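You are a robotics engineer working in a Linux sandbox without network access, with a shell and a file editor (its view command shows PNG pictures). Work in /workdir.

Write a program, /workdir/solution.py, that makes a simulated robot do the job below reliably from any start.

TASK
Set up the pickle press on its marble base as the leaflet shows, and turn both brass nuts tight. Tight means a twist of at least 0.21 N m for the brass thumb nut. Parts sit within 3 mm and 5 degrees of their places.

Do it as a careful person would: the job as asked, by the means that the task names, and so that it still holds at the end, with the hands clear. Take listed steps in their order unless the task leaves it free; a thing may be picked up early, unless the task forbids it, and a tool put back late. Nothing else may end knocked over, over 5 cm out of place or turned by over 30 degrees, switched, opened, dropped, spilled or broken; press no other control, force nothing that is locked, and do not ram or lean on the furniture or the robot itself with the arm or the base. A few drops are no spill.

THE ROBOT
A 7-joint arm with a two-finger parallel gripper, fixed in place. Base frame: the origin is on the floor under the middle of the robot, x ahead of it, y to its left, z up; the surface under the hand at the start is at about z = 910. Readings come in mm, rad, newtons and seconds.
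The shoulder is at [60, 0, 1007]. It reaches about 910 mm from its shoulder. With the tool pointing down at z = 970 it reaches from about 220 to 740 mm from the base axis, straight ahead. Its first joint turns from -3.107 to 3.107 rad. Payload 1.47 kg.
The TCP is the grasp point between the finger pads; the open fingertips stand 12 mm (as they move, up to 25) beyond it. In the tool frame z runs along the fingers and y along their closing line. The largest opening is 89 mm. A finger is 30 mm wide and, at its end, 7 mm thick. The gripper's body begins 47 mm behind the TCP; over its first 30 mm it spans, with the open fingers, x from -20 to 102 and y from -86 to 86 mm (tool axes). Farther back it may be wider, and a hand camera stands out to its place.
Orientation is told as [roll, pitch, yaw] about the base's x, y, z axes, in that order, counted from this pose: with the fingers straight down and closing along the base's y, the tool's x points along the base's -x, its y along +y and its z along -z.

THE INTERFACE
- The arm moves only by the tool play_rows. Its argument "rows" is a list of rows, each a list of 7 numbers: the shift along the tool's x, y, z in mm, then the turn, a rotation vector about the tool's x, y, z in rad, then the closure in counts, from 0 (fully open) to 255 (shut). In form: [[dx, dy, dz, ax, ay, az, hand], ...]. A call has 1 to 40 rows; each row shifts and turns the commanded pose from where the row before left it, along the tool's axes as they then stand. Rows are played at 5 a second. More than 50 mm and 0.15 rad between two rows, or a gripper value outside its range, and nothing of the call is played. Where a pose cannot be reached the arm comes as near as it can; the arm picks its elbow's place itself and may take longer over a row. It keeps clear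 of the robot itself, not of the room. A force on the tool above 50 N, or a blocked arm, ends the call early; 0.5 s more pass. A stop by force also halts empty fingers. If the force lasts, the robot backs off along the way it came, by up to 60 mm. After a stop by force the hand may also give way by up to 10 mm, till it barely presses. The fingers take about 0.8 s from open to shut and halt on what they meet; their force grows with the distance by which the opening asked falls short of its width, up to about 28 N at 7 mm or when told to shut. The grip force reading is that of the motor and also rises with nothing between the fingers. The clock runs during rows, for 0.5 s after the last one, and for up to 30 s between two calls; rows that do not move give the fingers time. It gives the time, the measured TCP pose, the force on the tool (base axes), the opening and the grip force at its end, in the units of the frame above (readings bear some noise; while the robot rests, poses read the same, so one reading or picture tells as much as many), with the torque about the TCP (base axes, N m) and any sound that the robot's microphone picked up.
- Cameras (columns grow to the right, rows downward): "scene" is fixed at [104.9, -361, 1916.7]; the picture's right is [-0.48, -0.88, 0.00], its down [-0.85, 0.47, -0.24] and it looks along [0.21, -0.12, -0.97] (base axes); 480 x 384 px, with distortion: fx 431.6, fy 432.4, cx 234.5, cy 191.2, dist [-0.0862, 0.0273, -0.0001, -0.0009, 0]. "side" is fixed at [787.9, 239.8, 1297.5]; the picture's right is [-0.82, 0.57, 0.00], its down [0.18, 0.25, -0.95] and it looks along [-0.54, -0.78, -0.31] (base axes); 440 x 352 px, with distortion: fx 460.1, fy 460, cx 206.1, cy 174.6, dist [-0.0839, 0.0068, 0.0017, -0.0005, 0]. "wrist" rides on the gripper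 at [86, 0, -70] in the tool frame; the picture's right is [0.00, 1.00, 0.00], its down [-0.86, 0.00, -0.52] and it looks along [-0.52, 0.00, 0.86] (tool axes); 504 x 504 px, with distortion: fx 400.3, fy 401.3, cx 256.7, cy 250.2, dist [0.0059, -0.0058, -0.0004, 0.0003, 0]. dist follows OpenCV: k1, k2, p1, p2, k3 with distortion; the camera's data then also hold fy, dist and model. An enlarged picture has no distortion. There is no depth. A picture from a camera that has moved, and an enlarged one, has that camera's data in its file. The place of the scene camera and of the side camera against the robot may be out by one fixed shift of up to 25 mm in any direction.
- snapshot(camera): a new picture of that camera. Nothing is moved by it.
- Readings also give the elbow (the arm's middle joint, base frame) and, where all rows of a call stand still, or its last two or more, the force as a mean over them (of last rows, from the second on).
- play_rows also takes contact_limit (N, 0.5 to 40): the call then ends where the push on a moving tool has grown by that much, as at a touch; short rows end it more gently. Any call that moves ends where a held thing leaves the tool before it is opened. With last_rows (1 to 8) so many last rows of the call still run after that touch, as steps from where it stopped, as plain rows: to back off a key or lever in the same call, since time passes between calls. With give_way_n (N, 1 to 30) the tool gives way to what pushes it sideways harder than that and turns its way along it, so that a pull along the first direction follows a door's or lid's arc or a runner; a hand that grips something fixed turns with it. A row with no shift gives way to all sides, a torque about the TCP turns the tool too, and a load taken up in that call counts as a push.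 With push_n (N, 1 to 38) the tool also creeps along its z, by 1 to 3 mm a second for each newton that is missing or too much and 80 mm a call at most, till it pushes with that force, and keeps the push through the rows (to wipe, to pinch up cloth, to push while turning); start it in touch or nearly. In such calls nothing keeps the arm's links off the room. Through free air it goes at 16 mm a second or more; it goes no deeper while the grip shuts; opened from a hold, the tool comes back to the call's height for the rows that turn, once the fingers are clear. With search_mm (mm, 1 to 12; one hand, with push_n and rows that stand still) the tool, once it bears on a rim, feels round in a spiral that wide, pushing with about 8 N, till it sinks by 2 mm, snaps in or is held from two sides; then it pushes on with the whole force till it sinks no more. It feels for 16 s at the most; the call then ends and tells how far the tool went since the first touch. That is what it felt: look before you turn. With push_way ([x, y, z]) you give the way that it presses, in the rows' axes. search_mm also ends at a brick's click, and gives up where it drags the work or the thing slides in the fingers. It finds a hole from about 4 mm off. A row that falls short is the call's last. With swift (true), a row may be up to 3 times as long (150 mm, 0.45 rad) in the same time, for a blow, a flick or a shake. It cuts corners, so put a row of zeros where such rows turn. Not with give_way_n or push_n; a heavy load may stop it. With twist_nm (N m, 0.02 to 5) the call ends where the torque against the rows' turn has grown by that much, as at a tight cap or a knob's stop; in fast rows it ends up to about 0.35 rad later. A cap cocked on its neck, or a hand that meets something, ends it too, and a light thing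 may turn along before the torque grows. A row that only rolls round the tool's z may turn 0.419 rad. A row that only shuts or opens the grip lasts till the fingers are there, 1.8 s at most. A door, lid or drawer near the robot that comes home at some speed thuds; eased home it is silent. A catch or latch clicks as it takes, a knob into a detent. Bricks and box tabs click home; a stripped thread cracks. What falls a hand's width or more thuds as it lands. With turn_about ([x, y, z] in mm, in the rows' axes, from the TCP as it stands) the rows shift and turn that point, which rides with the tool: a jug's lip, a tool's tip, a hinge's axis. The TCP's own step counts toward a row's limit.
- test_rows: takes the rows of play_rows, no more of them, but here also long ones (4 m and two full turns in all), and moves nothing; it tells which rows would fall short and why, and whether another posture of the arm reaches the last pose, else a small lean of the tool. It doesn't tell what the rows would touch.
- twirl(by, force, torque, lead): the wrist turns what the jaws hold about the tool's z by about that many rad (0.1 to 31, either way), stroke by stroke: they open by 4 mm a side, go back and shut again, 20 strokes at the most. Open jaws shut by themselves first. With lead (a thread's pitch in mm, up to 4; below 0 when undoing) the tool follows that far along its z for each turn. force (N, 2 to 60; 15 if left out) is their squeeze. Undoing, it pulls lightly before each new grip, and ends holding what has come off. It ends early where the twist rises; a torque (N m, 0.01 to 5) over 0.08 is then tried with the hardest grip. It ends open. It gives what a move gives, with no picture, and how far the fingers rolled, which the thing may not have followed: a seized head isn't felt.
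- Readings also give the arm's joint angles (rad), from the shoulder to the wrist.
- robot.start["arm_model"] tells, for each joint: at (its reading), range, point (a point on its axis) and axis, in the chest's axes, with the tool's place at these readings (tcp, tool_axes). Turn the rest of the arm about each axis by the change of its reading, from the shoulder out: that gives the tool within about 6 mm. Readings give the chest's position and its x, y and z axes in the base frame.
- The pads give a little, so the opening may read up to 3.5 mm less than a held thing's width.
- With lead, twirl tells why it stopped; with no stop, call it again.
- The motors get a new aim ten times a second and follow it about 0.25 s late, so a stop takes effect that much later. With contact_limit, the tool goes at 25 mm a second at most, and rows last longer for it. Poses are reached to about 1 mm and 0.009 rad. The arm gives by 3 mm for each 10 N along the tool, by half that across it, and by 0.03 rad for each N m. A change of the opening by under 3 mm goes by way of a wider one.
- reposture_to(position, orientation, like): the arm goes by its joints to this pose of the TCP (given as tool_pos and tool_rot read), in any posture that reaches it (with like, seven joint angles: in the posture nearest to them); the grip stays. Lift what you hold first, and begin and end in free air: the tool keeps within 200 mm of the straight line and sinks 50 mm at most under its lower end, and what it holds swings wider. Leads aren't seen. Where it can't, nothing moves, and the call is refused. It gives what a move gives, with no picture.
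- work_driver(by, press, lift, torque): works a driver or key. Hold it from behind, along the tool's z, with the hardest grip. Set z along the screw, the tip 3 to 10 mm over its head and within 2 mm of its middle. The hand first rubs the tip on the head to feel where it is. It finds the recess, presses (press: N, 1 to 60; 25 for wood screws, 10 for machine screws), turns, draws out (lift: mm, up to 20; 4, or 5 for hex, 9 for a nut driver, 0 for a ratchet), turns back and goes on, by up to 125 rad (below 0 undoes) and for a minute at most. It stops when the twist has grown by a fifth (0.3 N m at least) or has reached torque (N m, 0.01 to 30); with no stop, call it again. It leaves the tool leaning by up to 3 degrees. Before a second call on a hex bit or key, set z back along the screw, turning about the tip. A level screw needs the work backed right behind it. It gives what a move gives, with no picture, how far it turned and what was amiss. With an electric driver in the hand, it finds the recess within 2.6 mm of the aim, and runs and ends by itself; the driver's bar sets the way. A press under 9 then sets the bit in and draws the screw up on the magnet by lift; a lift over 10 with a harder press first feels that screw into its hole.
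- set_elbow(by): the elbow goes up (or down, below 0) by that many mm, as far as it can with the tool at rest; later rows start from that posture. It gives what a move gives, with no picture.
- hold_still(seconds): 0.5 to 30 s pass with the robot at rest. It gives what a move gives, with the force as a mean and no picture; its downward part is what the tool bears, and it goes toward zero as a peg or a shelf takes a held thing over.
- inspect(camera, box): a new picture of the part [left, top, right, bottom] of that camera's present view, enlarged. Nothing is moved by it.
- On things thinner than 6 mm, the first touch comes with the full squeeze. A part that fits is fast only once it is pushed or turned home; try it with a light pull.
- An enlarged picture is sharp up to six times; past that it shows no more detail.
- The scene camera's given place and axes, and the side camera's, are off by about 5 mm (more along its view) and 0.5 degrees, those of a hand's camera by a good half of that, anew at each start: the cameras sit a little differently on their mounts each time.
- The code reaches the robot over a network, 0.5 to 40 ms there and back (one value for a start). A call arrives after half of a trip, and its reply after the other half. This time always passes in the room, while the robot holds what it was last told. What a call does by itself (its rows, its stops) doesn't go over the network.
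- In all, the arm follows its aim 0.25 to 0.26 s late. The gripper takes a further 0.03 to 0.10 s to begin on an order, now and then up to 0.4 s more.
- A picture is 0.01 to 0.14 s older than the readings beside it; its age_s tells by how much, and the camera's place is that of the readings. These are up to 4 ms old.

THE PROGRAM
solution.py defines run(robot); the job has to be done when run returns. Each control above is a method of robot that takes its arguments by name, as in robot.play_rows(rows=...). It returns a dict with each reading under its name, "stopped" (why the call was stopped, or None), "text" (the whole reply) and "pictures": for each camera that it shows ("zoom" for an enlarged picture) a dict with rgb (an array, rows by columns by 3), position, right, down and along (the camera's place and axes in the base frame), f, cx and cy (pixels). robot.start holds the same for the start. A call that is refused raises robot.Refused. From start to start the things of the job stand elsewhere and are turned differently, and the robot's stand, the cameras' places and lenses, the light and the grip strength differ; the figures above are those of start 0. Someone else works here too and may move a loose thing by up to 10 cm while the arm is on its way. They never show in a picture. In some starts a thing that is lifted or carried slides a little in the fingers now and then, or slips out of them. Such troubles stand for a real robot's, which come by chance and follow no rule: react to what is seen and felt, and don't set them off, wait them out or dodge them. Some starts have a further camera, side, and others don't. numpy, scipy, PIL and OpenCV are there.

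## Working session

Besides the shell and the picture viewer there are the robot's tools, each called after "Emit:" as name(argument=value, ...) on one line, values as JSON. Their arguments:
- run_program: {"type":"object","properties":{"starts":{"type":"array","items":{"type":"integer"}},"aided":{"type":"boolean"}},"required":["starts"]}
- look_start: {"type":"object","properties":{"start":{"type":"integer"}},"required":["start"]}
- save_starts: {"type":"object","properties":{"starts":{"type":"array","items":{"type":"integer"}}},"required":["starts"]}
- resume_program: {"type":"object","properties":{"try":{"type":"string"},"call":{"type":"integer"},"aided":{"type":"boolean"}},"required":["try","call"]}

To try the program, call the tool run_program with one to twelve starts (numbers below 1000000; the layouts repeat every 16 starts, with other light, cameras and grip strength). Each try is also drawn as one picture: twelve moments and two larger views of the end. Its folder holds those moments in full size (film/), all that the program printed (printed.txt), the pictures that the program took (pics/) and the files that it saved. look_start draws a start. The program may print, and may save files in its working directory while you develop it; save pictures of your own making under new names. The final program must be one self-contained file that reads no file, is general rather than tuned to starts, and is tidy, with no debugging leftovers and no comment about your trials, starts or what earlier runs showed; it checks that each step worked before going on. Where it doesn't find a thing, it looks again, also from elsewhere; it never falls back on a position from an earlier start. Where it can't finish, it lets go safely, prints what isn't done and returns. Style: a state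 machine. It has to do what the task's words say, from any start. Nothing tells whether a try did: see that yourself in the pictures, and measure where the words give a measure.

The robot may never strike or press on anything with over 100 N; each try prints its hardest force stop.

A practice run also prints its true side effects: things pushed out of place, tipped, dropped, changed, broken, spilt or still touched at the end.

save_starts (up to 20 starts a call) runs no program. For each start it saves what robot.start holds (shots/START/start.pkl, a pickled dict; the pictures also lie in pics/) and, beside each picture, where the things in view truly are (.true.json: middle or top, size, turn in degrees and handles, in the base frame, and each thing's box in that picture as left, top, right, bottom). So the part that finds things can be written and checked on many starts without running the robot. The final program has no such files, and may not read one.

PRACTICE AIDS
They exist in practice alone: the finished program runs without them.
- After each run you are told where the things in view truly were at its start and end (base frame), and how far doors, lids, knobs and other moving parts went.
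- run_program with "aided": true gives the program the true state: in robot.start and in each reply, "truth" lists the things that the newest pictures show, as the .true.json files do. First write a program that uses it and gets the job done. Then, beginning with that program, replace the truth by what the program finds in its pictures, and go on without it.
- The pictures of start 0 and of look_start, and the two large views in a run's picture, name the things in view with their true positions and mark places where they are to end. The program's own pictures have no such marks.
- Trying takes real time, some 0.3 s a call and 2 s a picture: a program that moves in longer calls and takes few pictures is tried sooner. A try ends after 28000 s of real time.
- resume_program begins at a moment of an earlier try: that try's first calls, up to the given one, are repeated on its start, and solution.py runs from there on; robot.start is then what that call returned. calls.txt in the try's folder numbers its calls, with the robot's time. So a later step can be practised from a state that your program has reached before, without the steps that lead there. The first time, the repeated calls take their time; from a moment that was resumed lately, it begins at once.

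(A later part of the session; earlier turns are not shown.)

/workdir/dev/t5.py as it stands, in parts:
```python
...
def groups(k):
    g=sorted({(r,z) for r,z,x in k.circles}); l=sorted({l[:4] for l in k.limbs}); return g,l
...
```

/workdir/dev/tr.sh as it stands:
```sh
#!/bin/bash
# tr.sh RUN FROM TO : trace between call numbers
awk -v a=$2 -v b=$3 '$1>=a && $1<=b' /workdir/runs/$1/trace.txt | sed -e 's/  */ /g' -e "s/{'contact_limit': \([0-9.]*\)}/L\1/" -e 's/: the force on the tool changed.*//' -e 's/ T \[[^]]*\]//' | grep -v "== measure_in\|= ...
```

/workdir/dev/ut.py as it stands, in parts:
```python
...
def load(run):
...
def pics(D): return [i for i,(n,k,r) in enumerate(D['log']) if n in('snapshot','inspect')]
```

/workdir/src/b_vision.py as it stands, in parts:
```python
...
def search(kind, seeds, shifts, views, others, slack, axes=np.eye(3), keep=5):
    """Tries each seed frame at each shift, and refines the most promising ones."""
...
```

```bash
cd /workdir && dev/tr.sh 021_start37 147 241 210
```

```text
147 237.3 refine e0.90 c0.76 marble base [ 389.1 -431.1 984.7] yaw 45.0 tilt 0.0 ERR [ 0.1 -0.1 -0.3] (yaw -135 tilt 0)
147 237.3 == approach thumb nut
148 239.7 play_ 2 [380.9, -439.4, 1135.2] [ 0 0 45] F [-0.28, 0.02, 0.17] w 44.1 
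149 242.6 play_ 12 [209.7, -474.4, 995.0] [ 0 0 45] F [-0.3, -0.1, 0.2] w 44.1 
150 243.4 repos [208.6, -474.5, 992.7] [ 0 0 45] F [0.7, -0.5, 0.1] w 44.1 
151 243.4 follow e0.91 c0.37 thumb nut [ 207.4 -475.4 929.5] yaw 0.0 tilt 0.4 ERR [-0.6 -0.4 -0.5] (yaw -81 tilt 0)
151 243.4 == take thumb nut
152 244.8 play_ 2 [207.2, -475.2, 984.6] [ 0 0 45] F [0.6, -0.8, -0.5] w 44.1 
153 245.5 repos [207.3, -475.1, 984.7] [ 0 0 45] F [0.8, 0.4, -0.2] w 44.1 
154 248.1 play_ 10 L3.0 [206.7, -475.6, 945.7] [ 0 0 45] F [-0.4, -0.8, -0.2] w 44.1 
155 248.1 follow e0.88 c0.23 thumb nut [ 207.3 -475.4 929.7] yaw 0.1 tilt 0.4 ERR [-0.7 -0.4 -0.3] (yaw -81 tilt 0)
156 250.0 play_ 3 [207.7, -476.1, 946.7] [-1 0 45] F [0.38, -0.32, 2.0] w 29.7 
157 251.5 play_ 5 [207.1, -475.3, 959.1] [ 0 0 45] F [0.8, 1.0, -0.5] w 29.7 
157 251.5 == carry thumb nut
158 253.9 play_ 16 [287.7, -440.9, 1065.1] [-1 0 45] F [2.2, 1.4, 0.7] w 0.0 stopped in row 9: the held thing left the tool; the commanded pose is 
158 253.9 !! TROUBLE it slipped out of the fingers
158 253.9 == recover thumb nut
159 255.9 hold_ {'seconds': 1.5} [285.3, -442.0, 1062.6] [ 0 0 45] F [0.18, 0.07, -0.15] w 0.0 
160 257.2 play_ 2 [285.3, -442.0, 1062.6] [ 0 0 45] F [-0.02, 0.11, -0.24] w 43.7 
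161 259.4 play_ 8 [286.0, -442.3, 1121.5] [ 0 0 45] F [0.1, -0.4, -0.2] w 43.7 
161 259.4 == locate thumb nut
162 260.7 play_ 2 [285.9, -442.4, 1121.5] [ 0 0 45] F [-0.15, -0.04, -0.22] w 88.8 
163 262.3 play_ 5 [236.1, -490.0, 1112.8] [ 0 0 45] F [-0.5, -0.2, -0.3] w 88.8 
164 263.0 repos [239.2, -489.9, 1116.4] [ 0 0 46] F [0.9, 0.2, 0.1] w 88.8 
166 265.7 play_ 10 [304.6, -507.3, 1116.7] [ 0 0 105] F [0.4, -0.1, 0.3] w 88.8 
167 266.4 repos [306.1, -507.2, 1116.7] [ 0 0 105] F [0.0, 0.2, 0.2] w 88.8 
168 266.4 find e0.76 c0.80 thumb nut [ 245. -515.4 926.1] yaw -150.0 tilt 12.3 ERR [ 1. 0.6 -3.9] (yaw 168 tilt 180)
168 266.4 == approach thumb nut
169 291.3 play_ 2 [306.0, -507.2, 1116.7] [ 0 0 105] F [-0.08, -0.23, -0.17] w 44.0 
170 294.4 play_ 13 [235.8, -525.9, 988.0] [ -3 -12 61] F [-0.8, 0.3, -0.2] w 44.0 
171 295.2 repos [235.3, -524.9, 988.2] [ -3 -12 61] F [1.0, 0.1, -0.5] w 44.0 
172 295.2 follow e0.64 c0.26 thumb nut [ 243.6 -516.8 924.3] yaw -149.6 tilt 12.2 ERR [-0.4 -0.8 -5.7] (yaw 168 tilt 180)
173 295.2 find e0.79 c0.25 thumb nut [ 243.3 -517.1 925.5] yaw -0.0 tilt 0.0 ERR [-0.7 -1.1 -4.5] (yaw 168 tilt 180)
173 295.2 == take thumb nut
174 302.8 play_ 21 [246.9, -517.6, 986.6] [ 0 0 -150] F [3.1, -0.6, 5.9] w 44.0 
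175 303.5 repos [245.9, -517.2, 986.6] [ 0 0 -150] F [3.4, -2.1, 6.4] w 44.0 
176 304.5 play_ 10 L3.0 [244.6, -517.7, 986.5] [ 0 1 -150] F [-0.1, 0.3, 0.9] w 44.0 stopped in row 2
177 305.5 play_ 10 L3.0 [244.5, -517.1, 986.7] [ 0 0 -150] F [-0.1, 0.2, 1.7] w 44.0 stopped in row 2
178 306.5 play_ 10 L3.0 [243.8, -517.3, 987.0] [ 0 0 -150] F [-1.0, 0.0, 1.5] w 44.0 stopped in row 2
178 306.5 !! TROUBLE the fingers met something on their way down
178 306.5 == recover thumb nut
179 307.4 play_ 2 [243.7, -516.2, 987.1] [ 0 0 -150] F [-0.88, -0.05, 0.94] w 44.0 
180 309.5 play_ 8 [243.7, -516.5, 1049.3] [ 0 0 -150] F [0.3, 0.3, -0.6] w 44.0 
180 309.5 == approach thumb nut
181 310.7 play_ 2 [243.9, -516.4, 1049.3] [ 0 0 -150] F [0.05, 0.02, 0.03] w 44.0 
182 312.9 play_ 8 [244.1, -517.3, 1035.4] [ 0 0 165] F [0.3, 0.1, 0.5] w 44.0 
183 313.6 repos [243.0, -517.2, 1029.1] [ 0 0 165] F [-0.1, -0.5, -0.7] w 44.0 
184 313.6 follow e0.80 c0.70 thumb nut [ 244.8 -516.8 925.6] yaw -0.0 tilt 0.0 ERR [ 0.8 -0.8 -4.4] (yaw 168 tilt 180)
184 313.6 == take thumb nut
185 316.0 play_ 2 [245.2, -517.4, 1020.3] [ 0 0 165] F [0.2, -0.1, -0.4] w 44.0 
186 316.7 repos [245.0, -517.4, 1020.4] [ 0 0 165] F [0.7, 0.2, -0.8] w 44.0 
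187 321.6 play_ 20 L3.0 [244.3, -517.3, 945.7] [ 0 0 165] F [-1.1, 1.2, 0.4] w 44.0 stopped in row 20
188 322.5 play_ 2 [245.5, -517.3, 946.8] [ 0 0 165] F [0.3, -0.3, 0.4] w 44.0 
189 322.5 follow e0.80 c0.59 thumb nut [ 245.4 -517. 925.7] yaw -0.0 tilt 0.0 ERR [ 1.4 -1. -4.3] (yaw 168 tilt 180)
190 324.8 play_ 3 [245.4, -517.3, 947.1] [ 0 0 165] F [0.27, 0.4, 0.41] w 29.6 
191 326.4 play_ 5 [244.4, -516.8, 959.2] [ 0 0 165] F [-0.3, 0.2, -1.0] w 29.6 
191 326.4 == carry thumb nut
192 330.6 play_ 18 [448.6, -371.6, 1108.2] [ 0 0 165] F [-0.7, -0.4, -0.3] w 29.6 
193 331.3 repos [450.2, -370.5, 1109.3] [ 0 0 165] F [-0.2, 0.4, -0.8] w 29.6 
193 331.3 == set_down thumb nut
194 331.3 follow e0.82 c0.74 thumb nut [ 450.2 -370.9 1088.1] yaw 0.0 tilt 0.1 ERR [ 1.2 -0.9 -3.9] (yaw 168 tilt 180)
194 331.3 in hand [ 0.1 0.4 29.2] [ 0. -0. -1.]
195 331.3 refine e0.58 c0.63 marble base [ 388.9 -431.6 984.8] yaw 44.8 tilt 0.0 ERR [ 2.9 -1.6 -0.2] (yaw -137 tilt 0)
196 333.4 play_ 1 L3.0 [449.9, -369.7, 1108.8] [ 0 0 165] F [0.3, 0.1, -0.7] w 29.6 
197 334.9 play_ 5 L3.0 [449.1, -369.9, 1091.6] [ 0 0 165] F [-0.4, -1.2, -0.5] w 29.6 
198 335.6 repos [450.1, -370.2, 1091.4] [ 0 0 165] F [-0.2, 1.3, -0.5] w 29.6 
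199 336.9 play_ 4 L3.0 [450.3, -369.3, 1085.0] [ 0 0 165] F [0.0, -0.3, -0.1] w 29.6 
200 336.9 follow e0.79 c0.76 thumb nut [ 450.3 -369.8 1063.8] yaw -0.1 tilt 0.1 ERR [ 1.3 -0.8 -4.2] (yaw 168 tilt 180)
200 336.9 in hand [ 0.2 0.5 29.2] [ 0. -0. -1.]
200 336.9 == caught thumb nut
201 340.1 play_ 4 L3.0 [450.5, -370.3, 1088.5] [ 0 0 165] F [0.1, -0.2, -1.2] w 29.6 
202 341.5 play_ 4 [451.3, -369.9, 1085.0] [ 0 0 165] F [0.3, -0.9, 1.2] w 29.6 
203 342.4 play_ 2 L3.0 [450.8, -370.3, 1093.2] [ 0 0 165] F [-0.4, 0.0, -0.3] w 29.6 
204 343.1 play_ 1 L3.0 [450.8, -370.3, 1093.1] [ 0 0 165] F [0.0, -0.3, -0.5] w 29.6 
205 343.9 repos [450.0, -370.3, 1092.4] [ 0 0 165] F [0.3, 0.9, -0.5] w 29.6 
206 345.2 play_ 4 L3.0 [450.7, -370.2, 1085.0] [ 0 0 165] F [0.2, -0.2, 0.1] w 29.6 
207 345.2 follow e0.79 c0.77 thumb nut [ 450.7 -370.7 1063.7] yaw -0.1 tilt 0.1 ERR [ 0.7 -0.7 -4.3] (yaw 168 tilt 180)
207 345.2 in hand [ 0.1 0.5 29.3] [ 0. -0. -1.]
207 345.2 == caught thumb nut
208 348.3 play_ 4 L3.0 [450.9, -370.2, 1088.2] [ 0 0 165] F [-0.2, -0.2, -0.3] w 29.6 
209 349.6 play_ 4 [450.7, -369.8, 1084.9] [ 0 0 165] F [0.6, 0.2, 3.3] w 29.6 
210 350.5 play_ 2 L3.0 [449.6, -369.5, 1091.1] [ 0 0 165] F [-0.4, -0.7, -0.6] w 29.6 
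211 351.2 play_ 1 L3.0 [451.6, -369.4, 1091.9] [ 0 0 165] F [-0.2, -0.2, -0.4] w 29.6 
212 352.0 repos [450.8, -370.4, 1091.7] [ 0 0 165] F [-0.1, -0.4, -0.1] w 29.6 
213 353.3 play_ 4 L3.0 [450.8, -369.6, 1084.9] [ 0 0 165] F [-0.4, 1.4, 1.3] w 29.6 
214 353.3 follow e0.79 c0.76 thumb nut [ 450.7 -370. 1063.6] yaw 0.0 tilt 0.2 ERR [ 0.7 -1. -4.4] (yaw 168 tilt 180)
214 353.3 in hand [ 0.1 0.5 29.3] [ 0.001 -0. -1. ]
214 353.3 == caught thumb nut
215 356.2 play_ 4 L3.0 [449.6, -370.7, 1088.7] [ 0 0 165] F [-0.6, -0.4, -0.9] w 29.6 
216 357.5 play_ 4 [449.7, -371.1, 1084.4] [ 0 0 165] F [1.0, -0.3, 0.3] w 29.6 
217 358.4 play_ 2 L3.0 [449.8, -371.0, 1082.9] [ 0 0 165] F [0.0, -2.4, -1.6] w 29.6 stopped in row 2
218 359.4 play_ 2 L3.0 [449.1, -369.4, 1090.0] [ 0 0 165] F [0.7, -0.1, -0.7] w 29.6 
219 360.1 repos [450.0, -369.7, 1091.7] [ 0 0 165] F [0.3, -1.0, -0.6] w 29.6 
220 361.4 play_ 4 L3.0 [450.2, -369.2, 1084.9] [ 0 0 165] F [-0.4, 0.4, -0.9] w 29.6 
221 361.4 follow e0.79 c0.77 thumb nut [ 450.1 -369.6 1063.6] yaw -0.1 tilt 0.2 ERR [ 1.1 -0.6 -4.4] (yaw 168 tilt 180)
221 361.4 in hand [ 0.1 0.5 29.3] [ 0.001 -0.001 -1. ]
221 361.4 == caught thumb nut
222 364.4 play_ 4 L3.0 [450.3, -369.9, 1088.4] [ 0 0 165] F [0.5, 0.5, -0.3] w 29.6 
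223 365.7 play_ 4 [449.6, -369.9, 1085.0] [ 0 0 165] F [-0.4, 0.2, 3.5] w 29.6 
224 366.6 play_ 2 L3.0 [449.9, -369.9, 1091.2] [ 0 0 165] F [-0.3, 0.5, -0.1] w 29.6 
225 367.4 play_ 1 L3.0 [450.0, -371.1, 1092.1] [ 0 0 165] F [-0.1, 0.6, -1.3] w 29.6 
226 368.1 repos [450.1, -371.0, 1092.0] [ 0 0 165] F [0.0, -0.8, -0.1] w 29.6 
227 369.4 play_ 4 L3.0 [450.1, -370.7, 1084.5] [ 0 0 165] F [-0.2, -0.6, 0.7] w 29.6 
228 369.4 follow e0.78 c0.77 thumb nut [ 450. -371.1 1063.2] yaw -0.1 tilt 0.2 ERR [ 1. -1.1 -3.8] (yaw 168 tilt 180)
228 369.4 in hand [ 0. 0.5 29.3] [ 0.001 -0.001 -1. ]
228 369.4 == caught thumb nut
229 372.6 play_ 4 L3.0 [449.3, -370.8, 1089.2] [ 0 0 165] F [0.3, 0.4, -1.1] w 29.6 
230 373.9 play_ 4 [449.4, -370.8, 1084.6] [ 0 0 165] F [0.6, -1.6, -1.5] w 29.6 
230 373.9 !! TROUBLE it does not go into its place
230 373.9 == recover thumb nut
231 374.9 play_ 2 L3.0 [450.6, -370.9, 1089.6] [ 0 0 165] F [0.8, -0.5, -0.7] w 29.6 
231 374.9 == carry thumb nut
232 378.5 play_ 14 [351.1, -286.0, 980.8] [ 0 0 165] F [1.3, 0.3, -0.2] w 29.6 
233 379.2 repos [352.0, -287.9, 979.3] [ 0 0 165] F [-0.8, 0.3, -0.3] w 29.6 
233 379.2 == put_aside thumb nut
234 380.6 play_ 4 L3.0 [351.8, -288.8, 963.5] [ 0 0 165] F [0.4, -0.2, -1.0] w 29.6 
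235 381.3 repos [351.6, -287.6, 964.1] [ 0 0 165] F [0.0, -0.4, -1.9] w 29.6 
236 384.8 play_ 15 L3.0 [351.4, -286.4, 935.7] [ 0 0 165] F [0.7, 0.1, -1.0] w 29.6 
236 384.8 == let_go thumb nut
237 385.9 play_ 2 [351.4, -286.4, 935.8] [ 0 0 165] F [0.1, 0.03, -0.22] w 40.2 
238 388.1 play_ 8 [350.6, -287.2, 996.7] [ 0 0 165] F [0.2, -0.2, 0.6] w 40.2 
239 388.1 follow e0.83 c0.75 thumb nut [ 351.5 -286.6 914.4] yaw 0.0 tilt 0.1 ERR [ 1.5 -0.6 -3.6] (yaw 168 tilt 180)
239 388.1 == approach thumb nut
239 388.1 == drag thumb nut
239 388.1 !! TROUBLE the hand finds no way to take it
239 388.1 == recover thumb nut
240 392.4 play_ 2 [350.5, -287.3, 996.6] [ 0 0 165] F [0.0, 0.03, -0.24] w 43.8 
241 394.5 play_ 8 [351.6, -286.5, 1056.3] [ 0 0 165] F [-0.4, 0.8, -1.1] w 43.8 
241 394.5 == approach thumb nut
241 394.5 == drag thumb nut
241 394.5 !! TROUBLE the hand finds no way to take it
241 394.5 == recover thumb nut
```

```bash
cd /workdir && cat dev/show.py; python dev/show.py 021_start37 165 168 173 183r 184 189 194 200r 239 ; python - <<'E'
exec(open('/workdir/dev/ut.py').read())
D=load('021_start37'); print(pics(D))
E
```

```text
# show.py RUN i j k: pictures with the last logged fits (red) drawn in
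exec(open('/workdir/dev/ut.py').read())
D=load(sys.argv[1]); ims=[]
for a in sys.argv[2:]:
    i=int(a.rstrip('r')); v=view_at(D,i); fs=[f for f in D['fits'] if f[0]==i][:1]
    ims.append(overlay(v,[] if a[-1]=='r' else [(next(k for k in KN.values() if k.name==f[2]),f[3]) for f in fs],scale=1))
sheet('/workdir/o.png',ims,min(len(ims),3 if len(ims)>4 else 2),500 if len(ims)<=4 else 380)
[4, 8, 11, 14, 17, 20, 23, 26, 29, 32, 36, 40, 45, 46, 51, 54, 55, 59, 63, 68, 69, 74, 77, 78, 82, 86, 91, 92, 97, 100, 101, 105, 109, 114, 115, 120, 123, 124, 128, 132, 137, 138, 143, 146, 147, 151, 155, 165, 168, 172, 173, 184, 189, 194, 195, 200, 207, 214, 221, 228, 239]Traceback (most recent call last):
  File "/workdir/dev/show.py", line 5, in <module>
    i=int(a.rstrip('r')); v=view_at(D,i); fs=[f for f in D['fits'] if f[0]==i][:1]
                            ~~~~~~~^^^^^
  File "<string>", line 36, in view_at
StopIteration
```

```bash
cd /workdir && python dev/show.py 021_start37 165r 168r 172r 184r 189r 194r 195 200r 239r
```

```text
(no output)
```

View /workdir/o.png

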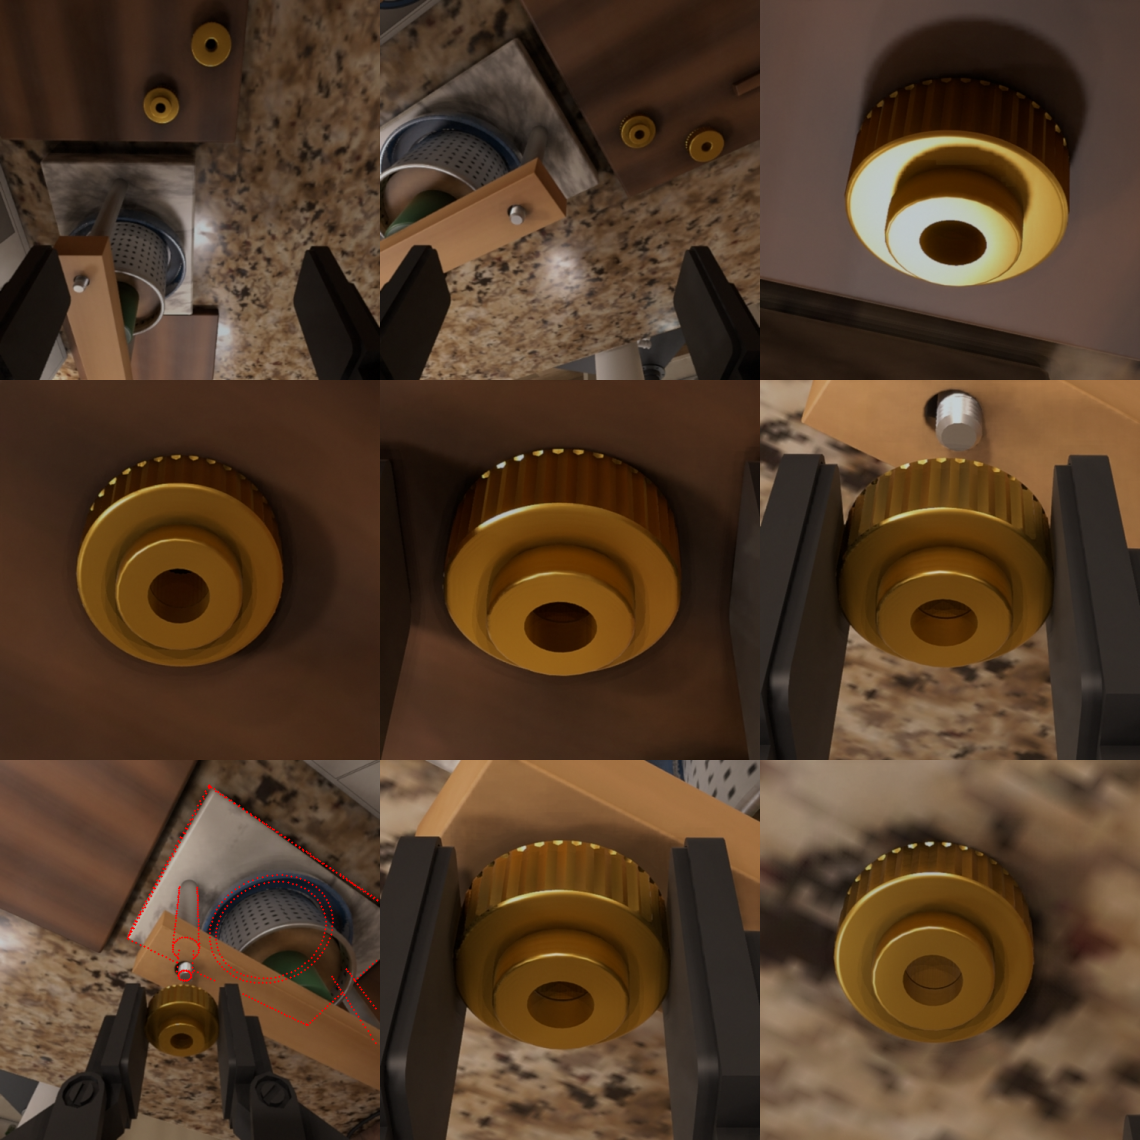

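```bash
cd /workdir && cat > dev/t17.py <<'E'
# slips, slides and moved things in the logs
exec(open('/workdir/dev/ut.py').read())
import re
for run in sys.argv[1:]:
    L=open(f'runs/{run}/trace.txt').read().split('\n'); out=[]; st=[]
    for i,l in enumerate(L):
        m=re.match(r'\s*(\d+)\s+([\d.]+) == (\w+) (.*)',l)
        if m and m[3] not in('measure_in_hand','check_press','caught'):
            if st and st[-1][2]=='approach' and m[3]=='approach': out.append(f'again@{m[1]} {m[4]}')
            st.append(m.groups())
        if 'TROUBLE' in l: out.append(' '.join(l.split())+f' [{st[-1][3]}]')
        m=re.search(r'in hand \[([^\]]*)\]',l)
        if m and st[-1][2]=='set_down':
            v=np.array(m[1].split(),float); k=st[-1][3]
            ref={'thumb nut':25,'cross bar':21,'pressing block':25.5,'pressing plate':33}.get(k)
            if st[-1][0]!=globals().get('last'): out.append(f'{k.split()[-1]}:{v[2]:.0f}'); last=st[-1][0]
    print(run,' | '.join(out))
E
python dev/t17.py $(cd runs; ls -d 018* 019* 02*) | cut -c1-520; dev/tr.sh 021_start39 42 60
```

```text
018_start0 dish:29 | 52 96.4 !! TROUBLE it does not go into its place [drip dish] | 53 98.3 !! TROUBLE the hand finds no way to set it down [drip dish] | 54 99.4 !! TROUBLE the hand finds no way to set it down [drip dish] | 55 100.4 !! TROUBLE the hand finds no way to set it down [drip dish] | 56 101.4 !! TROUBLE the hand finds no way to set it down [drip dish] | 57 102.5 !! TROUBLE the hand finds no way to set it down [drip dish] | 58 103.5 !! TROUBLE the hand finds no way to set it down [drip dish] | 59 104.5 !! 
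018_start1 again@31 drip dish | 31 67.2 !! TROUBLE the hand finds no way to take it [drip dish] | 40 85.8 !! TROUBLE the hand finds no way to take it [drip dish] | 49 109.2 !! TROUBLE the hand finds no way to take it [drip dish] | 58 130.3 !! TROUBLE the hand finds no way to take it [drip dish] | 60 142.7 !! TROUBLE the arm fell short of a pose [drip dish] | 62 144.4 !! TROUBLE the arm fell short of a pose [drip dish] | 64 146.1 !! TROUBLE the arm fell short of a pose [drip dish] | 66 147.8 !! TROUBLE the arm fell 
018_start2 again@31 drip dish | 31 67.2 !! TROUBLE the hand finds no way to take it [drip dish] | 40 84.9 !! TROUBLE the hand finds no way to take it [drip dish] | 42 92.0 !! TROUBLE the arm fell short of a pose [drip dish] | 44 93.7 !! TROUBLE the arm fell short of a pose [drip dish] | 46 95.3 !! TROUBLE the arm fell short of a pose [drip dish] | 48 96.9 !! TROUBLE the arm fell short of a pose [drip dish] | 50 98.6 !! TROUBLE the arm fell short of a pose [drip dish] | 52 100.2 !! TROUBLE the arm fell short of a po
018_start3 again@31 drip dish | 31 67.7 !! TROUBLE the hand finds no way to take it [drip dish] | 40 87.8 !! TROUBLE the hand finds no way to take it [drip dish] | 49 109.6 !! TROUBLE the hand finds no way to take it [drip dish] | 51 121.4 !! TROUBLE the arm fell short of a pose [drip dish] | 53 123.2 !! TROUBLE the arm fell short of a pose [drip dish] | 55 124.9 !! TROUBLE the arm fell short of a pose [drip dish] | 57 126.6 !! TROUBLE the arm fell short of a pose [drip dish] | 59 128.3 !! TROUBLE the arm fell shor
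019_start16 basket:72 | plate:41 | block:31 | bar:30 | 161 218.4 !! TROUBLE it does not go into its place [cross bar] | bar:30 | bar:25 | nut:26 | nut:25
019_start18 dish:36 | basket:71 | plate:40 | block:32 | bar:29 | nut:26 | again@172 thumb nut | nut:26
019_start21 dish:36 | basket:72 | plate:37 | block:31 | bar:26 | nut:25 | nut:26
019_start28 dish:37 | basket:72 | plate:36 | block:32 | bar:25 | nut:28 | nut:24
020_start17 dish:36 | basket:72 | plate:41 | block:32 | bar:26 | nut:25 | nut:28
020_start19 dish:38 | basket:73 | 100 154.6 !! TROUBLE it sits 1.6 mm beside and 2.8 mm above its place, tilted by 0.8 degrees [cucumber basket] | basket:67 | again@140 pressing plate | plate:40 | block:33 | 199 310.6 !! TROUBLE it cannot be made out between the fingers [cross bar] | bar:30 | 199 310.6 !! TROUBLE it cannot be made out between the fingers [cross bar] | bar:26 | nut:27 | nut:27
020_start22 dish:36 | 70 116.6 !! TROUBLE it sits 5.5 mm beside and 1.7 mm above its place, tilted by 0.6 degrees [drip dish] | dish:36 | basket:73 | plate:37 | block:31 | 189 303.1 !! TROUBLE it is no longer where it was [cross bar] | 210 376.3 !! TROUBLE it is no longer where it was [cross bar] | 231 451.8 !! TROUBLE it is no longer where it was [cross bar] | 252 528.8 !! TROUBLE it is no longer where it was [cross bar] | 273 605.2 !! TROUBLE it is no longer where it was [cross bar] | 294 682.1 !! TROUBLE it is n
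020_start27 dish:37 | basket:72 | 90 150.0 !! TROUBLE it slipped out of the fingers [pressing plate] | plate:39 | block:32 | 174 289.3 !! TROUBLE the fingers met something on their way down [cross bar] | 185 302.4 !! TROUBLE the fingers met something on their way down [cross bar] | 196 315.3 !! TROUBLE the fingers met something on their way down [cross bar] | 207 328.4 !! TROUBLE the fingers met something on their way down [cross bar] | 218 342.1 !! TROUBLE the fingers met something on their way down [cross bar] | 
021_start36 dish:38 | basket:70 | plate:39 | block:32 | bar:26 | nut:26 | again@201 thumb nut | nut:26
021_start37 dish:36 | basket:72 | plate:39 | block:31 | bar:39 | 158 253.9 !! TROUBLE it slipped out of the fingers [thumb nut] | 178 306.5 !! TROUBLE the fingers met something on their way down [thumb nut] | nut:29 | 230 373.9 !! TROUBLE it does not go into its place [thumb nut] | 239 388.1 !! TROUBLE the hand finds no way to take it [thumb nut] | 241 394.5 !! TROUBLE the hand finds no way to take it [thumb nut] | 243 400.0 !! TROUBLE the hand finds no way to take it [thumb nut] | 245 405.4 !! TROUBLE the hand fin
021_start38 dish:36 | basket:72 | plate:37 | again@107 pressing block | block:33 | bar:26 | nut:26 | nut:25
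021_start39 43 85.1 !! TROUBLE it slipped out of the fingers [drip dish] | dish:37 | basket:74 | plate:37 | block:33 | bar:26 | nut:25 | nut:26
021_start40 dish:38 | basket:72 | plate:40 | block:32 | bar:29 | nut:25 | nut:26
021_start41 dish:36 | basket:72 | plate:38 | block:44 | bar:25 | nut:26 | nut:26
 42 83.8 play_ 5 [645.0, -267.8, 970.5] [ 0 0 -89] F [-0.4, 0.7, 3.0] w 3.9 
 42 83.8 == carry drip dish
 43 85.1 play_ 17 [644.2, -268.1, 985.9] [ 0 0 -89] F [-0.3, -1.0, 1.8] w 0.1 stopped in row 3: the held thing left the tool; the commanded pose is 
 43 85.1 !! TROUBLE it slipped out of the fingers
 43 85.1 == recover drip dish
 44 87.2 hold_ {'seconds': 1.5} [644.0, -268.3, 984.3] [ -1 0 -89] F [0.13, -0.11, 0.1] w 0.1 
 45 88.3 play_ 2 [644.0, -268.3, 984.3] [ -1 0 -89] F [-0.16, -0.08, 0.11] w 14.5 
 46 90.4 play_ 8 [644.6, -268.2, 1043.9] [ -1 0 -89] F [-0.8, 0.0, 0.8] w 14.5 
 46 90.4 == locate drip dish
 47 92.0 play_ 2 [644.6, -268.2, 1043.9] [ -1 0 -89] F [-0.03, 0.07, 0.04] w 89.2 
 48 93.8 play_ 6 [624.1, -193.2, 1116.5] [ 0 0 -90] F [0.7, 0.9, 0.3] w 89.2 
 49 94.6 repos [624.6, -192.0, 1116.7] [ 0 0 -89] F [-0.6, -0.1, -0.2] w 89.2 
 51 97.3 play_ 10 [628.7, -205.5, 1116.4] [ 0 0 -150] F [-0.1, -0.1, -0.4] w 89.2 
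 52 98.1 repos [628.7, -205.3, 1116.6] [ 0 0 -150] F [0.0, 0.1, 0.0] w 89.2 
 53 98.1 find e0.90 c0.83 drip dish [ 583.3 -268.5 933.8] yaw 0.0 tilt 0.2 ERR [ 0.3 0.5 -0.2] (yaw -132 tilt 0)
 53 98.1 == approach drip dish
 54 119.9 play_ 2 [628.7, -205.4, 1116.5] [ 0 0 -150] F [-0.24, 0.0, 0.12] w 14.9 
 55 122.1 play_ 8 [582.0, -206.6, 1026.2] [ 0 0 -180] F [0.1, -0.7, -0.5] w 14.9 
 56 123.0 repos [583.5, -205.4, 1027.5] [ 0 0 -180] F [-0.2, 0.8, -0.8] w 14.9 
 57 123.0 follow e0.85 c0.83 drip dish [ 583.1 -268.7 934.1] yaw 0.0 tilt 0.2 ERR [0.1 0.3 0.1] (yaw -132 tilt 0)
 57 123.0 == take drip dish
 58 126.1 play_ 2 [583.2, -206.4, 1020.1] [ 0 0 -180] F [-0.4, -0.8, -0.1] w 14.9 
 59 126.9 repos [583.0, -206.0, 1019.7] [ 0 0 -180] F [0.2, 0.0, -0.7] w 14.9 
 60 130.6 play_ 16 L3.0 [582.8, -207.0, 958.1] [ 0 0 -180] F [-0.1, -0.3, 0.1] w 14.9 
```

```bash
cd /workdir && dev/tr.sh 021_start39 36 42; echo; dev/tr.sh 021_start36 196 206 | grep -v "play_\|repos"; grep "thumb nut \[" runs/021_start36/trace.txt | head -4 | cut -c1-150;  echo; dev/tr.sh 021_start38 103 112| grep -v "play_\|repos"; grep "block \[" runs/021_start38/trace.txt | head -2 | cut -c1-150; echo; dev/tr.sh 019_start18 168 177| grep -v "play_\|repos";  grep "thumb nut \[" runs/019_start18/trace.txt | head -4 | cut -c1-150; echo; dev/tr.sh 020_start27 86 90
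```

```text
 36 72.5 follow e0.87 c0.80 drip dish [ 582.6 -268.9 933.9] yaw 0.3 tilt 0.4 ERR [-0.4 -0.9 -0.1] (yaw -132 tilt 0)
 36 72.5 == take drip dish
 37 75.0 play_ 2 [645.7, -267.8, 1019.1] [ 0 0 -89] F [-1.3, -0.5, 0.3] w 14.4 
 38 75.8 repos [645.7, -267.9, 1019.1] [ 0 0 -89] F [0.6, -0.4, -0.4] w 14.4 
 39 79.6 play_ 16 L3.0 [645.0, -267.5, 957.4] [ 0 0 -90] F [-0.7, -0.7, -0.2] w 14.4 
 40 79.6 follow e0.83 c0.70 drip dish [ 582.6 -269.2 933.9] yaw 0.2 tilt 0.4 ERR [-0.4 -1.2 -0.1] (yaw -132 tilt 0)
 41 82.2 play_ 3 [645.0, -267.6, 957.5] [ 0 0 -89] F [-0.35, -0.2, 0.04] w 6.0 
 42 83.8 play_ 5 [645.0, -267.8, 970.5] [ 0 0 -89] F [-0.4, 0.7, 3.0] w 3.9 
 42 83.8 == carry drip dish

196 443.9 refine e0.77 c0.87 marble base [ 388.9 -502. 984.7] yaw 45.0 tilt 0.0 ERR [-0.1 0. -0.3] (yaw -135 tilt 0)
196 443.9 == approach thumb nut
200 450.3 follow e0.22 c0.12 thumb nut [ 151.4 -600.3 930.2] yaw -0.0 tilt 0.4 ERR [-67.6 23.7 0.2] (yaw -13 tilt 0)
201 450.3 find e0.89 c0.66 thumb nut [ 219.1 -624.7 930.2] yaw 0.0 tilt 0.0 ERR [ 0.1 -0.7 0.2] (yaw -13 tilt 0)
201 450.3 == approach thumb nut
205 456.1 follow e0.93 c0.62 thumb nut [ 219.7 -625.3 930.3] yaw 0.0 tilt 0.0 ERR [ 0.7 -1.3 0.3] (yaw -13 tilt 0)
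205 456.1 == take thumb nut
 32  34.5    find e0.92 c0.95 thumb nut [ 204.5 -558.9  930. ] yaw -0.0 tilt 0.4 ERR [ 0.5  1.1 -0. ] (yaw -132 tilt 0)
 32  34.5    find e0.94 c0.93 thumb nut [ 150.8 -598.8  930.2] yaw 0.0 tilt 0.4 ERR [0.8 1.2 0.2] (yaw -13 tilt 0)
 32  34.5    thumb nut [ 204.5 -558.9  930. ] yaw -0.0 tilt 0.4 ERR [ 0.5  1.1 -0. ] (yaw -132 tilt 0)
 32  34.5    thumb nut [ 150.8 -598.8  930.2] yaw 0.0 tilt 0.4 ERR [0.8 1.2 0.2] (yaw -13 tilt 0)

106 178.7 follow e0.24 c0.02 pressing block [596.5 231.4 942.1] yaw 0.5 tilt 0.6 ERR [-75.5 -40.6 0.1] (yaw -47 tilt 0)
107 178.7 find e0.86 c0.68 pressing block [671. 271.8 942.7] yaw 0.0 tilt 0.1 ERR [-1. -0.2 0.7] (yaw -47 tilt 0)
107 178.7 == approach pressing block
111 185.1 follow e0.87 c0.45 pressing block [671. 272. 942.6] yaw 0.0 tilt 0.1 ERR [-1. -0. 0.6] (yaw -47 tilt 0)
111 185.1 == take pressing block
 32  34.6    find e0.96 c0.85 pressing block [597.2 230.4 942.1] yaw 0.5 tilt 0.6 ERR [0.2 0.4 0.1] (yaw -43 tilt 0)
 32  34.6    pressing block [597.2 230.4 942.1] yaw 0.5 tilt 0.6 ERR [0.2 0.4 0.1] (yaw -43 tilt 0)

172 341.1 == approach thumb nut
176 344.3 oracle thumb nut [ 228. -589. 930.] yaw -137.0 tilt 0.0 ERR [0. 0. 0.] (yaw -137 tilt 0) moved [0. 0. 0.]
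176 344.3 == take thumb nut
 26  28.9    thumb nut [ 287. -518.  918.] yaw -57.0 tilt 0.0 ERR [0. 0. 0.] (yaw -57 tilt 0)
 26  28.9    thumb nut [ 164. -615.  930.] yaw -128.0 tilt 0.0 ERR [0. 0. 0.] (yaw -128 tilt 0)
145 189.3    oracle thumb nut [ 287. -518.  918.] yaw -57.0 tilt 0.0 ERR [0. 0. 0.] (yaw -57 tilt 0) moved [0. 0. 0.]
149 193.5    oracle thumb nut [ 287. -518.  918.] yaw -57.0 tilt 0.0 ERR [0. 0. 0.] (yaw -57 tilt 0) moved [0. 0. 0.]

 86 143.9 play_ 10 L3.0 [212.2, -681.9, 961.1] [ 0 -8 -90] F [-0.2, -0.4, 0.2] w 37.9 
 87 143.9 search e0.91 c0.74 pressing plate [ 211.7 -683.7 939.7] yaw 0.0 tilt 0.0 ERR [-0.3 0.3 -0.3] (yaw -133 tilt 0)
 88 146.3 play_ 3 [212.2, -682.0, 961.6] [ 0 -8 -90] F [0.25, -0.03, 0.34] w 19.8 
 89 147.8 play_ 5 [212.0, -682.2, 971.8] [ 0 -8 -90] F [1.1, -0.8, 0.0] w 19.8 
 89 147.8 == carry pressing plate
 90 150.0 play_ 17 [255.5, -653.3, 1040.8] [ 0 -8 -90] F [0.8, 0.3, -0.1] w 0.0 stopped in row 7: the held thing left the tool; the commanded pose is 
 90 150.0 !! TROUBLE it slipped out of the fingers
 90 150.0 == recover pressing plate
```

```bash
cd /workdir && dev/tr.sh 021_start38 128 170 190
```

```text
128 212.0 play_ 2 [474.8, 355.7, 1028.9] [ 0 -10 99] F [-0.04, 0.02, 0.15] w 51.9 
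129 214.1 play_ 8 [476.3, 351.2, 1088.6] [ 0 -10 99] F [0.7, -0.9, -0.5] w 51.9 
129 214.1 == check_placed pressing block
130 214.1 follow e0.86 c0.57 pressing block [ 473.6 358.2 1013.9] yaw -6.9 tilt 2.9 ERR [-0.4 0.2 -0.1] (yaw -53 tilt 0)
131 214.1 refine e0.84 c0.58 marble base [473.3 356.6 984.9] yaw 53.7 tilt 0.0 ERR [ 0.3 -0.4 -0.1] (yaw 54 tilt 0)
131 214.1 == approach cross bar
131 214.1 == drag cross bar
132 218.2 play_ 2 [476.3, 351.1, 1088.2] [ 0 -10 99] F [0.05, -0.05, -0.21] w 0.1 
133 224.8 play_ 30 [630.2, 109.9, 993.7] [ 0 -11 -44] F [-0.3, 0.0, -0.7] w 0.1 
134 225.6 repos [631.1, 108.9, 992.6] [ 0 -11 -44] F [-0.2, 0.8, -0.2] w 0.1 
135 225.6 follow e0.76 c0.94 cross bar [698.6 141.6 918.9] yaw 45.7 tilt 0.8 ERR [ 0.6 0.6 -0.1] (yaw 46 tilt 0)
136 228.1 play_ 4 [635.6, 104.7, 957.8] [ 0 -11 -44] F [0.8, -0.1, -0.9] w 0.1 
137 228.8 repos [636.5, 105.2, 956.5] [ 0 -11 -44] F [-0.3, 0.6, -1.1] w 0.1 
138 230.6 play_ 9 L3.0 [636.4, 104.7, 952.2] [ 0 -11 -44] F [-1.0, 0.7, 0.1] w 0.1 stopped in row 6
139 238.9 play_ 39 {'push_n': 8, 'push_way': [0.18689451009794067, -0.0019647586674555184, 0.9823780238882738]} [478.2, 23.7, 936.7] [ 1 -11 -45] F [4.9, -3.3, 8.1] w 0.1 
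140 241.6 play_ 11 [472.6, 28.8, 1030.2] [ 0 -11 -44] F [-0.2, -0.2, 0.6] w 0.1 
141 241.6 follow e0.35 c0.76 cross bar [565.2 32.6 920.8] yaw 45.6 tilt 0.3 ERR [-15.8 10.6 1.8] (yaw 43 tilt 0)
142 241.6 find e0.94 c0.93 cross bar [582. 21.9 918.6] yaw 42.7 tilt 1.0 ERR [ 1. -0.1 -0.4] (yaw 43 tilt 0)
142 241.6 == approach cross bar
142 241.6 == drag cross bar
143 250.7 play_ 2 [472.6, 28.9, 1030.0] [ 0 -11 -44] F [0.19, -0.18, 0.24] w 0.1 
144 252.3 play_ 5 [510.2, -4.3, 986.3] [ 0 -10 -47] F [-1.1, 0.6, 0.8] w 0.1 
145 253.1 repos [512.5, -5.8, 992.9] [ 0 -11 -47] F [-0.2, -0.4, -0.4] w 0.1 
146 253.1 follow e0.94 c0.93 cross bar [581.6 22.1 918.5] yaw 42.6 tilt 1.0 ERR [ 0.6 0.1 -0.5] (yaw 43 tilt 0)
147 254.7 play_ 4 [516.8, -11.1, 957.0] [ 0 -11 -47] F [0.7, 0.5, -1.0] w 0.1 
148 255.4 repos [517.9, -11.2, 957.1] [ 0 -11 -47] F [-0.1, 0.2, -0.7] w 0.1 
149 256.9 play_ 9 L3.0 [517.3, -11.6, 952.1] [ 0 -11 -47] F [-0.8, -0.4, 0.3] w 0.1 stopped in row 5
150 260.9 play_ 17 {'push_n': 8, 'push_way': [0.18394653352804125, -1.1102230246251565e-16, 0.9829362506302314]} [480.1, 31.1, 936.7] [ 0 -11 -47] F [2.5, -3.8, 8.1] w 0.1 
151 263.6 play_ 11 [474.8, 36.3, 1031.0] [ 0 -11 -47] F [-0.2, 0.3, -0.1] w 0.1 
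152 263.6 follow e0.40 c0.80 cross bar [570.3 35. 917.9] yaw 41.3 tilt 1.2 ERR [-9.7 11. -1.1] (yaw 41 tilt 0)
153 263.6 find e0.95 c0.92 cross bar [580.4 24. 918.9] yaw 41.2 tilt 0.9 ERR [ 0.4 -0. -0.1] (yaw 41 tilt 0)
153 263.6 == approach cross bar
153 263.6 == drag cross bar
154 272.4 play_ 2 [474.8, 36.3, 1030.8] [ 0 -11 -47] F [-0.07, -0.17, -0.08] w 0.1 
155 274.1 play_ 5 [508.3, -2.0, 987.2] [ -1 -10 -49] F [0.4, 0.7, 0.4] w 0.1 
156 274.8 repos [509.9, -2.0, 993.1] [ 0 -11 -49] F [-0.2, 0.5, 0.3] w 0.1 
157 274.8 follow e0.94 c0.93 cross bar [580.1 24.1 918.8] yaw 41.2 tilt 0.9 ERR [ 0.1 0.1 -0.2] (yaw 41 tilt 0)
158 276.5 play_ 4 [515.2, -7.5, 956.6] [ 0 -11 -49] F [0.3, 0.9, 0.0] w 0.1 
159 277.2 repos [515.2, -8.8, 956.8] [ 0 -11 -49] F [-0.4, 0.2, 1.0] w 0.1 
160 279.0 play_ 9 L3.0 [514.7, -8.0, 952.2] [ 0 -11 -49] F [-0.3, 1.2, 0.2] w 0.1 stopped in row 6
161 282.9 play_ 17 {'push_n': 8, 'push_way': [0.18885889497650057, 0.001964007160895828, 0.982002271109455]} [477.9, 35.7, 937.0] [ 0 -11 -49] F [2.2, -3.0, 7.0] w 0.1 
162 285.6 play_ 11 [471.1, 42.1, 1031.1] [ 0 -11 -49] F [-0.2, 0.5, 0.9] w 0.1 
163 285.6 follow e0.43 c0.78 cross bar [567.3 39.1 918.6] yaw 38.8 tilt 0.5 ERR [-9.7 12.1 -0.4] (yaw 38 tilt 0)
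164 285.6 find e0.95 c0.93 cross bar [577.6 26.4 918.6] yaw 38.4 tilt 1.0 ERR [ 0.6 -0.6 -0.4] (yaw 38 tilt 0)
164 285.6 == approach cross bar
165 294.9 play_ 2 [471.1, 42.0, 1030.9] [ 0 -11 -49] F [0.18, -0.2, 0.14] w 47.7 
166 303.2 play_ 38 [555.8, 33.2, 977.6] [-15 0 39] F [0.9, -0.7, -0.1] w 47.7 
167 304.0 repos [558.2, 31.8, 984.7] [-15 0 38] F [-0.1, -0.7, -0.1] w 47.7 
168 304.0 follow e0.92 c0.95 cross bar [576.3 27.2 918.9] yaw 38.4 tilt 1.0 ERR [-0.7 0.2 -0.1] (yaw 38 tilt 0)
168 304.0 == take cross bar
169 305.3 play_ 2 [558.0, 31.2, 976.3] [-15 0 38] F [0.2, 0.3, 0.4] w 47.7 
170 306.0 repos [557.9, 31.3, 976.4] [-15 0 38] F [0.2, 0.6, -0.3] w 47.7 
```

```bash
cd /workdir && python dev/show.py 021_start38 142r 146r 164r 168r && ls runs/021_start38/film
```

```text
00_0s.png
01_27s.png
02_73s.png
03_101s.png
04_127s.png
05_153s.png
06_193s.png
07_228s.png
08_287s.png
09_362s.png
10_503s.png
11_690s.png
```

View /workdir/o.png

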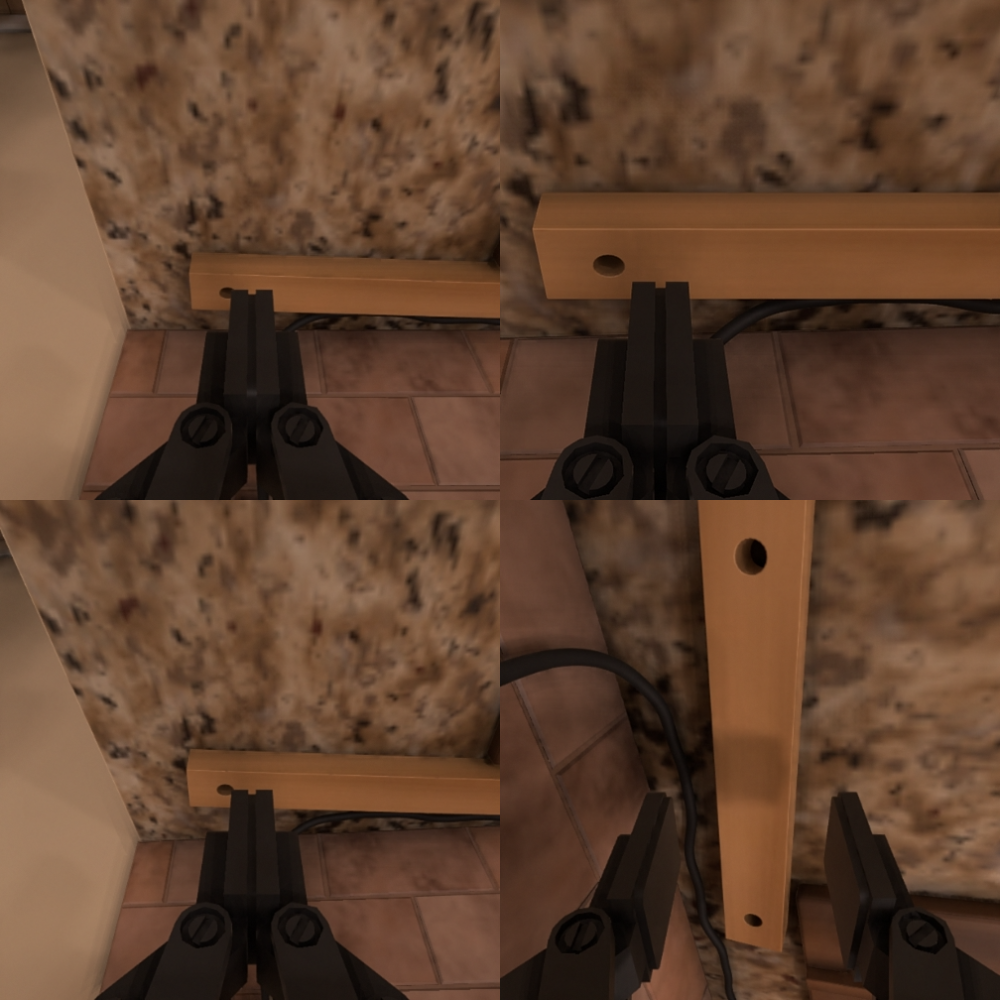

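```bash
cd /workdir && python - <<'E'
exec(open('/workdir/dev/ut.py').read())
D=load('021_start37')
for t in D['log'][168][2]['truth']:
    if 'nut' in t['name'] or 'bar' in t['name']: print(t)
m=D['log'][0][2]['arm_model']
print(m if not isinstance(m,dict) else {k:v for k,v in m.items()})
print(D['log'][158][2]['text'])
print([ (i,n) for i,(n,k,r) in enumerate(D['log']) if n=='test_rows'])
E
grep -l test_rows dev/* | head; ls runs | tr '\n' ' '
```

```text
{'name': 'cross bar', 'centre': [390.0, -431.0, 1044.0], 'size': [216.0, 32.0, 18.0], 'yaw': -135.0, 'tilt': 0, 'foot_top_z': [1035.0, 1053.0]}
{'name': 'brass thumb nut', 'centre': [244.0, -516.0, 930.0], 'size': [30.0, 30.0, 16.0], 'yaw': 168.0, 'tilt': 180, 'foot_top_z': [922.0, 938.0]}
{'name': 'brass thumb nut', 'centre': [183.0, -522.0, 930.0], 'size': [30.0, 30.0, 16.0], 'yaw': -135.0, 'tilt': 0, 'foot_top_z': [922.0, 938.0]}
{'name': 'bar board', 'centre': [241.0, -580.0, 920.0], 'size': [170.0, 220.0, 20.0], 'yaw': -135.0, 'tilt': 0, 'foot_top_z': [910.0, 930.0]}
{'at': [-1.83539, -0.28903, -0.00017, 1.7188, -0.00017, 1.71199, 1.30568], 'range': [[-3.05433, 3.05433], [-2.02458, 2.05949], [-3.05433, 3.05433], [-0.05236, 3.15905], [-3.05433, 3.05433], [-1.65806, 3.10669], [-3.05433, 3.05433]], 'point': [[60.0, 0.0, 0.0], [60.0, 0.0, 0.0], [81.8, 80.6, 280.8], [68.7, 32.0, 295.8], [-17.2, -284.7, 420.7], [-17.2, -284.7, 420.7], [-37.1, -358.1, 323.7]], 'axis': [[0.0, 0.0, 1.0], [0.9652, -0.2615, 0.0], [0.0745, 0.2751, 0.9585], [0.9651, -0.2617, 0.0001], [-0.2592, -0.9555, 0.1406], [0.9651, -0.2618, 0.0], [0.0, 0.0001, -1.0]], 'slides': [False, False, False, False, False, False, False], 'tcp': [-37.1, -358.0, 173.9], 'tool_axes': [[-1.0, -0.0002, 0.0], [-0.0002, 1.0, 0.0001], [0.0, 0.0001, -1.0]]}
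time_s: 253.9
tool_pos: [287.7, -440.9, 1065.1]
tool_rot: [-0.01, 0.004, 0.793]
wrist_force: [2.2, 1.4, 0.7]
wrist_torque: [-0.11, 0.16, -0.04]
width: 0.0
gripper_force: 21.5
joint angles: [-0.375, 0.068, -0.749, 1.703, 0.047, 1.377, 1.218]
elbow: [99.3, -54.6, 1295.9]
joints allow a turn about the tool's z of: [1.745, -4.189]
chest position: [0.1, 0.3, 1006.9]
chest axes: [[1.0, 0.0002, 0.0], [-0.0002, 1.0, -0.0004], [0.0, 0.0004, 1.0]]
stopped in row 9: the held thing left the tool; the commanded pose is now the measured one
[]
dev/e1.py
002_start3 003_start3 004_start3 005_start3 006_start3 007_start3 008_start3 009_start3 010_start3 011_start6 012_start3 013_start3 014_start3 015_start3 016_start0 016_start1 016_start4 016_start5 016_start8 016_start9 017_start0 017_start1 017_start2 017_start3 018_start0 018_start1 018_start2 018_start3 019_start16 019_start18 019_start21 019_start28 020_start17 020_start19 020_start22 020_start27 021_start36 021_start37 021_start38 021_start39 021_start40 021_start41 
```

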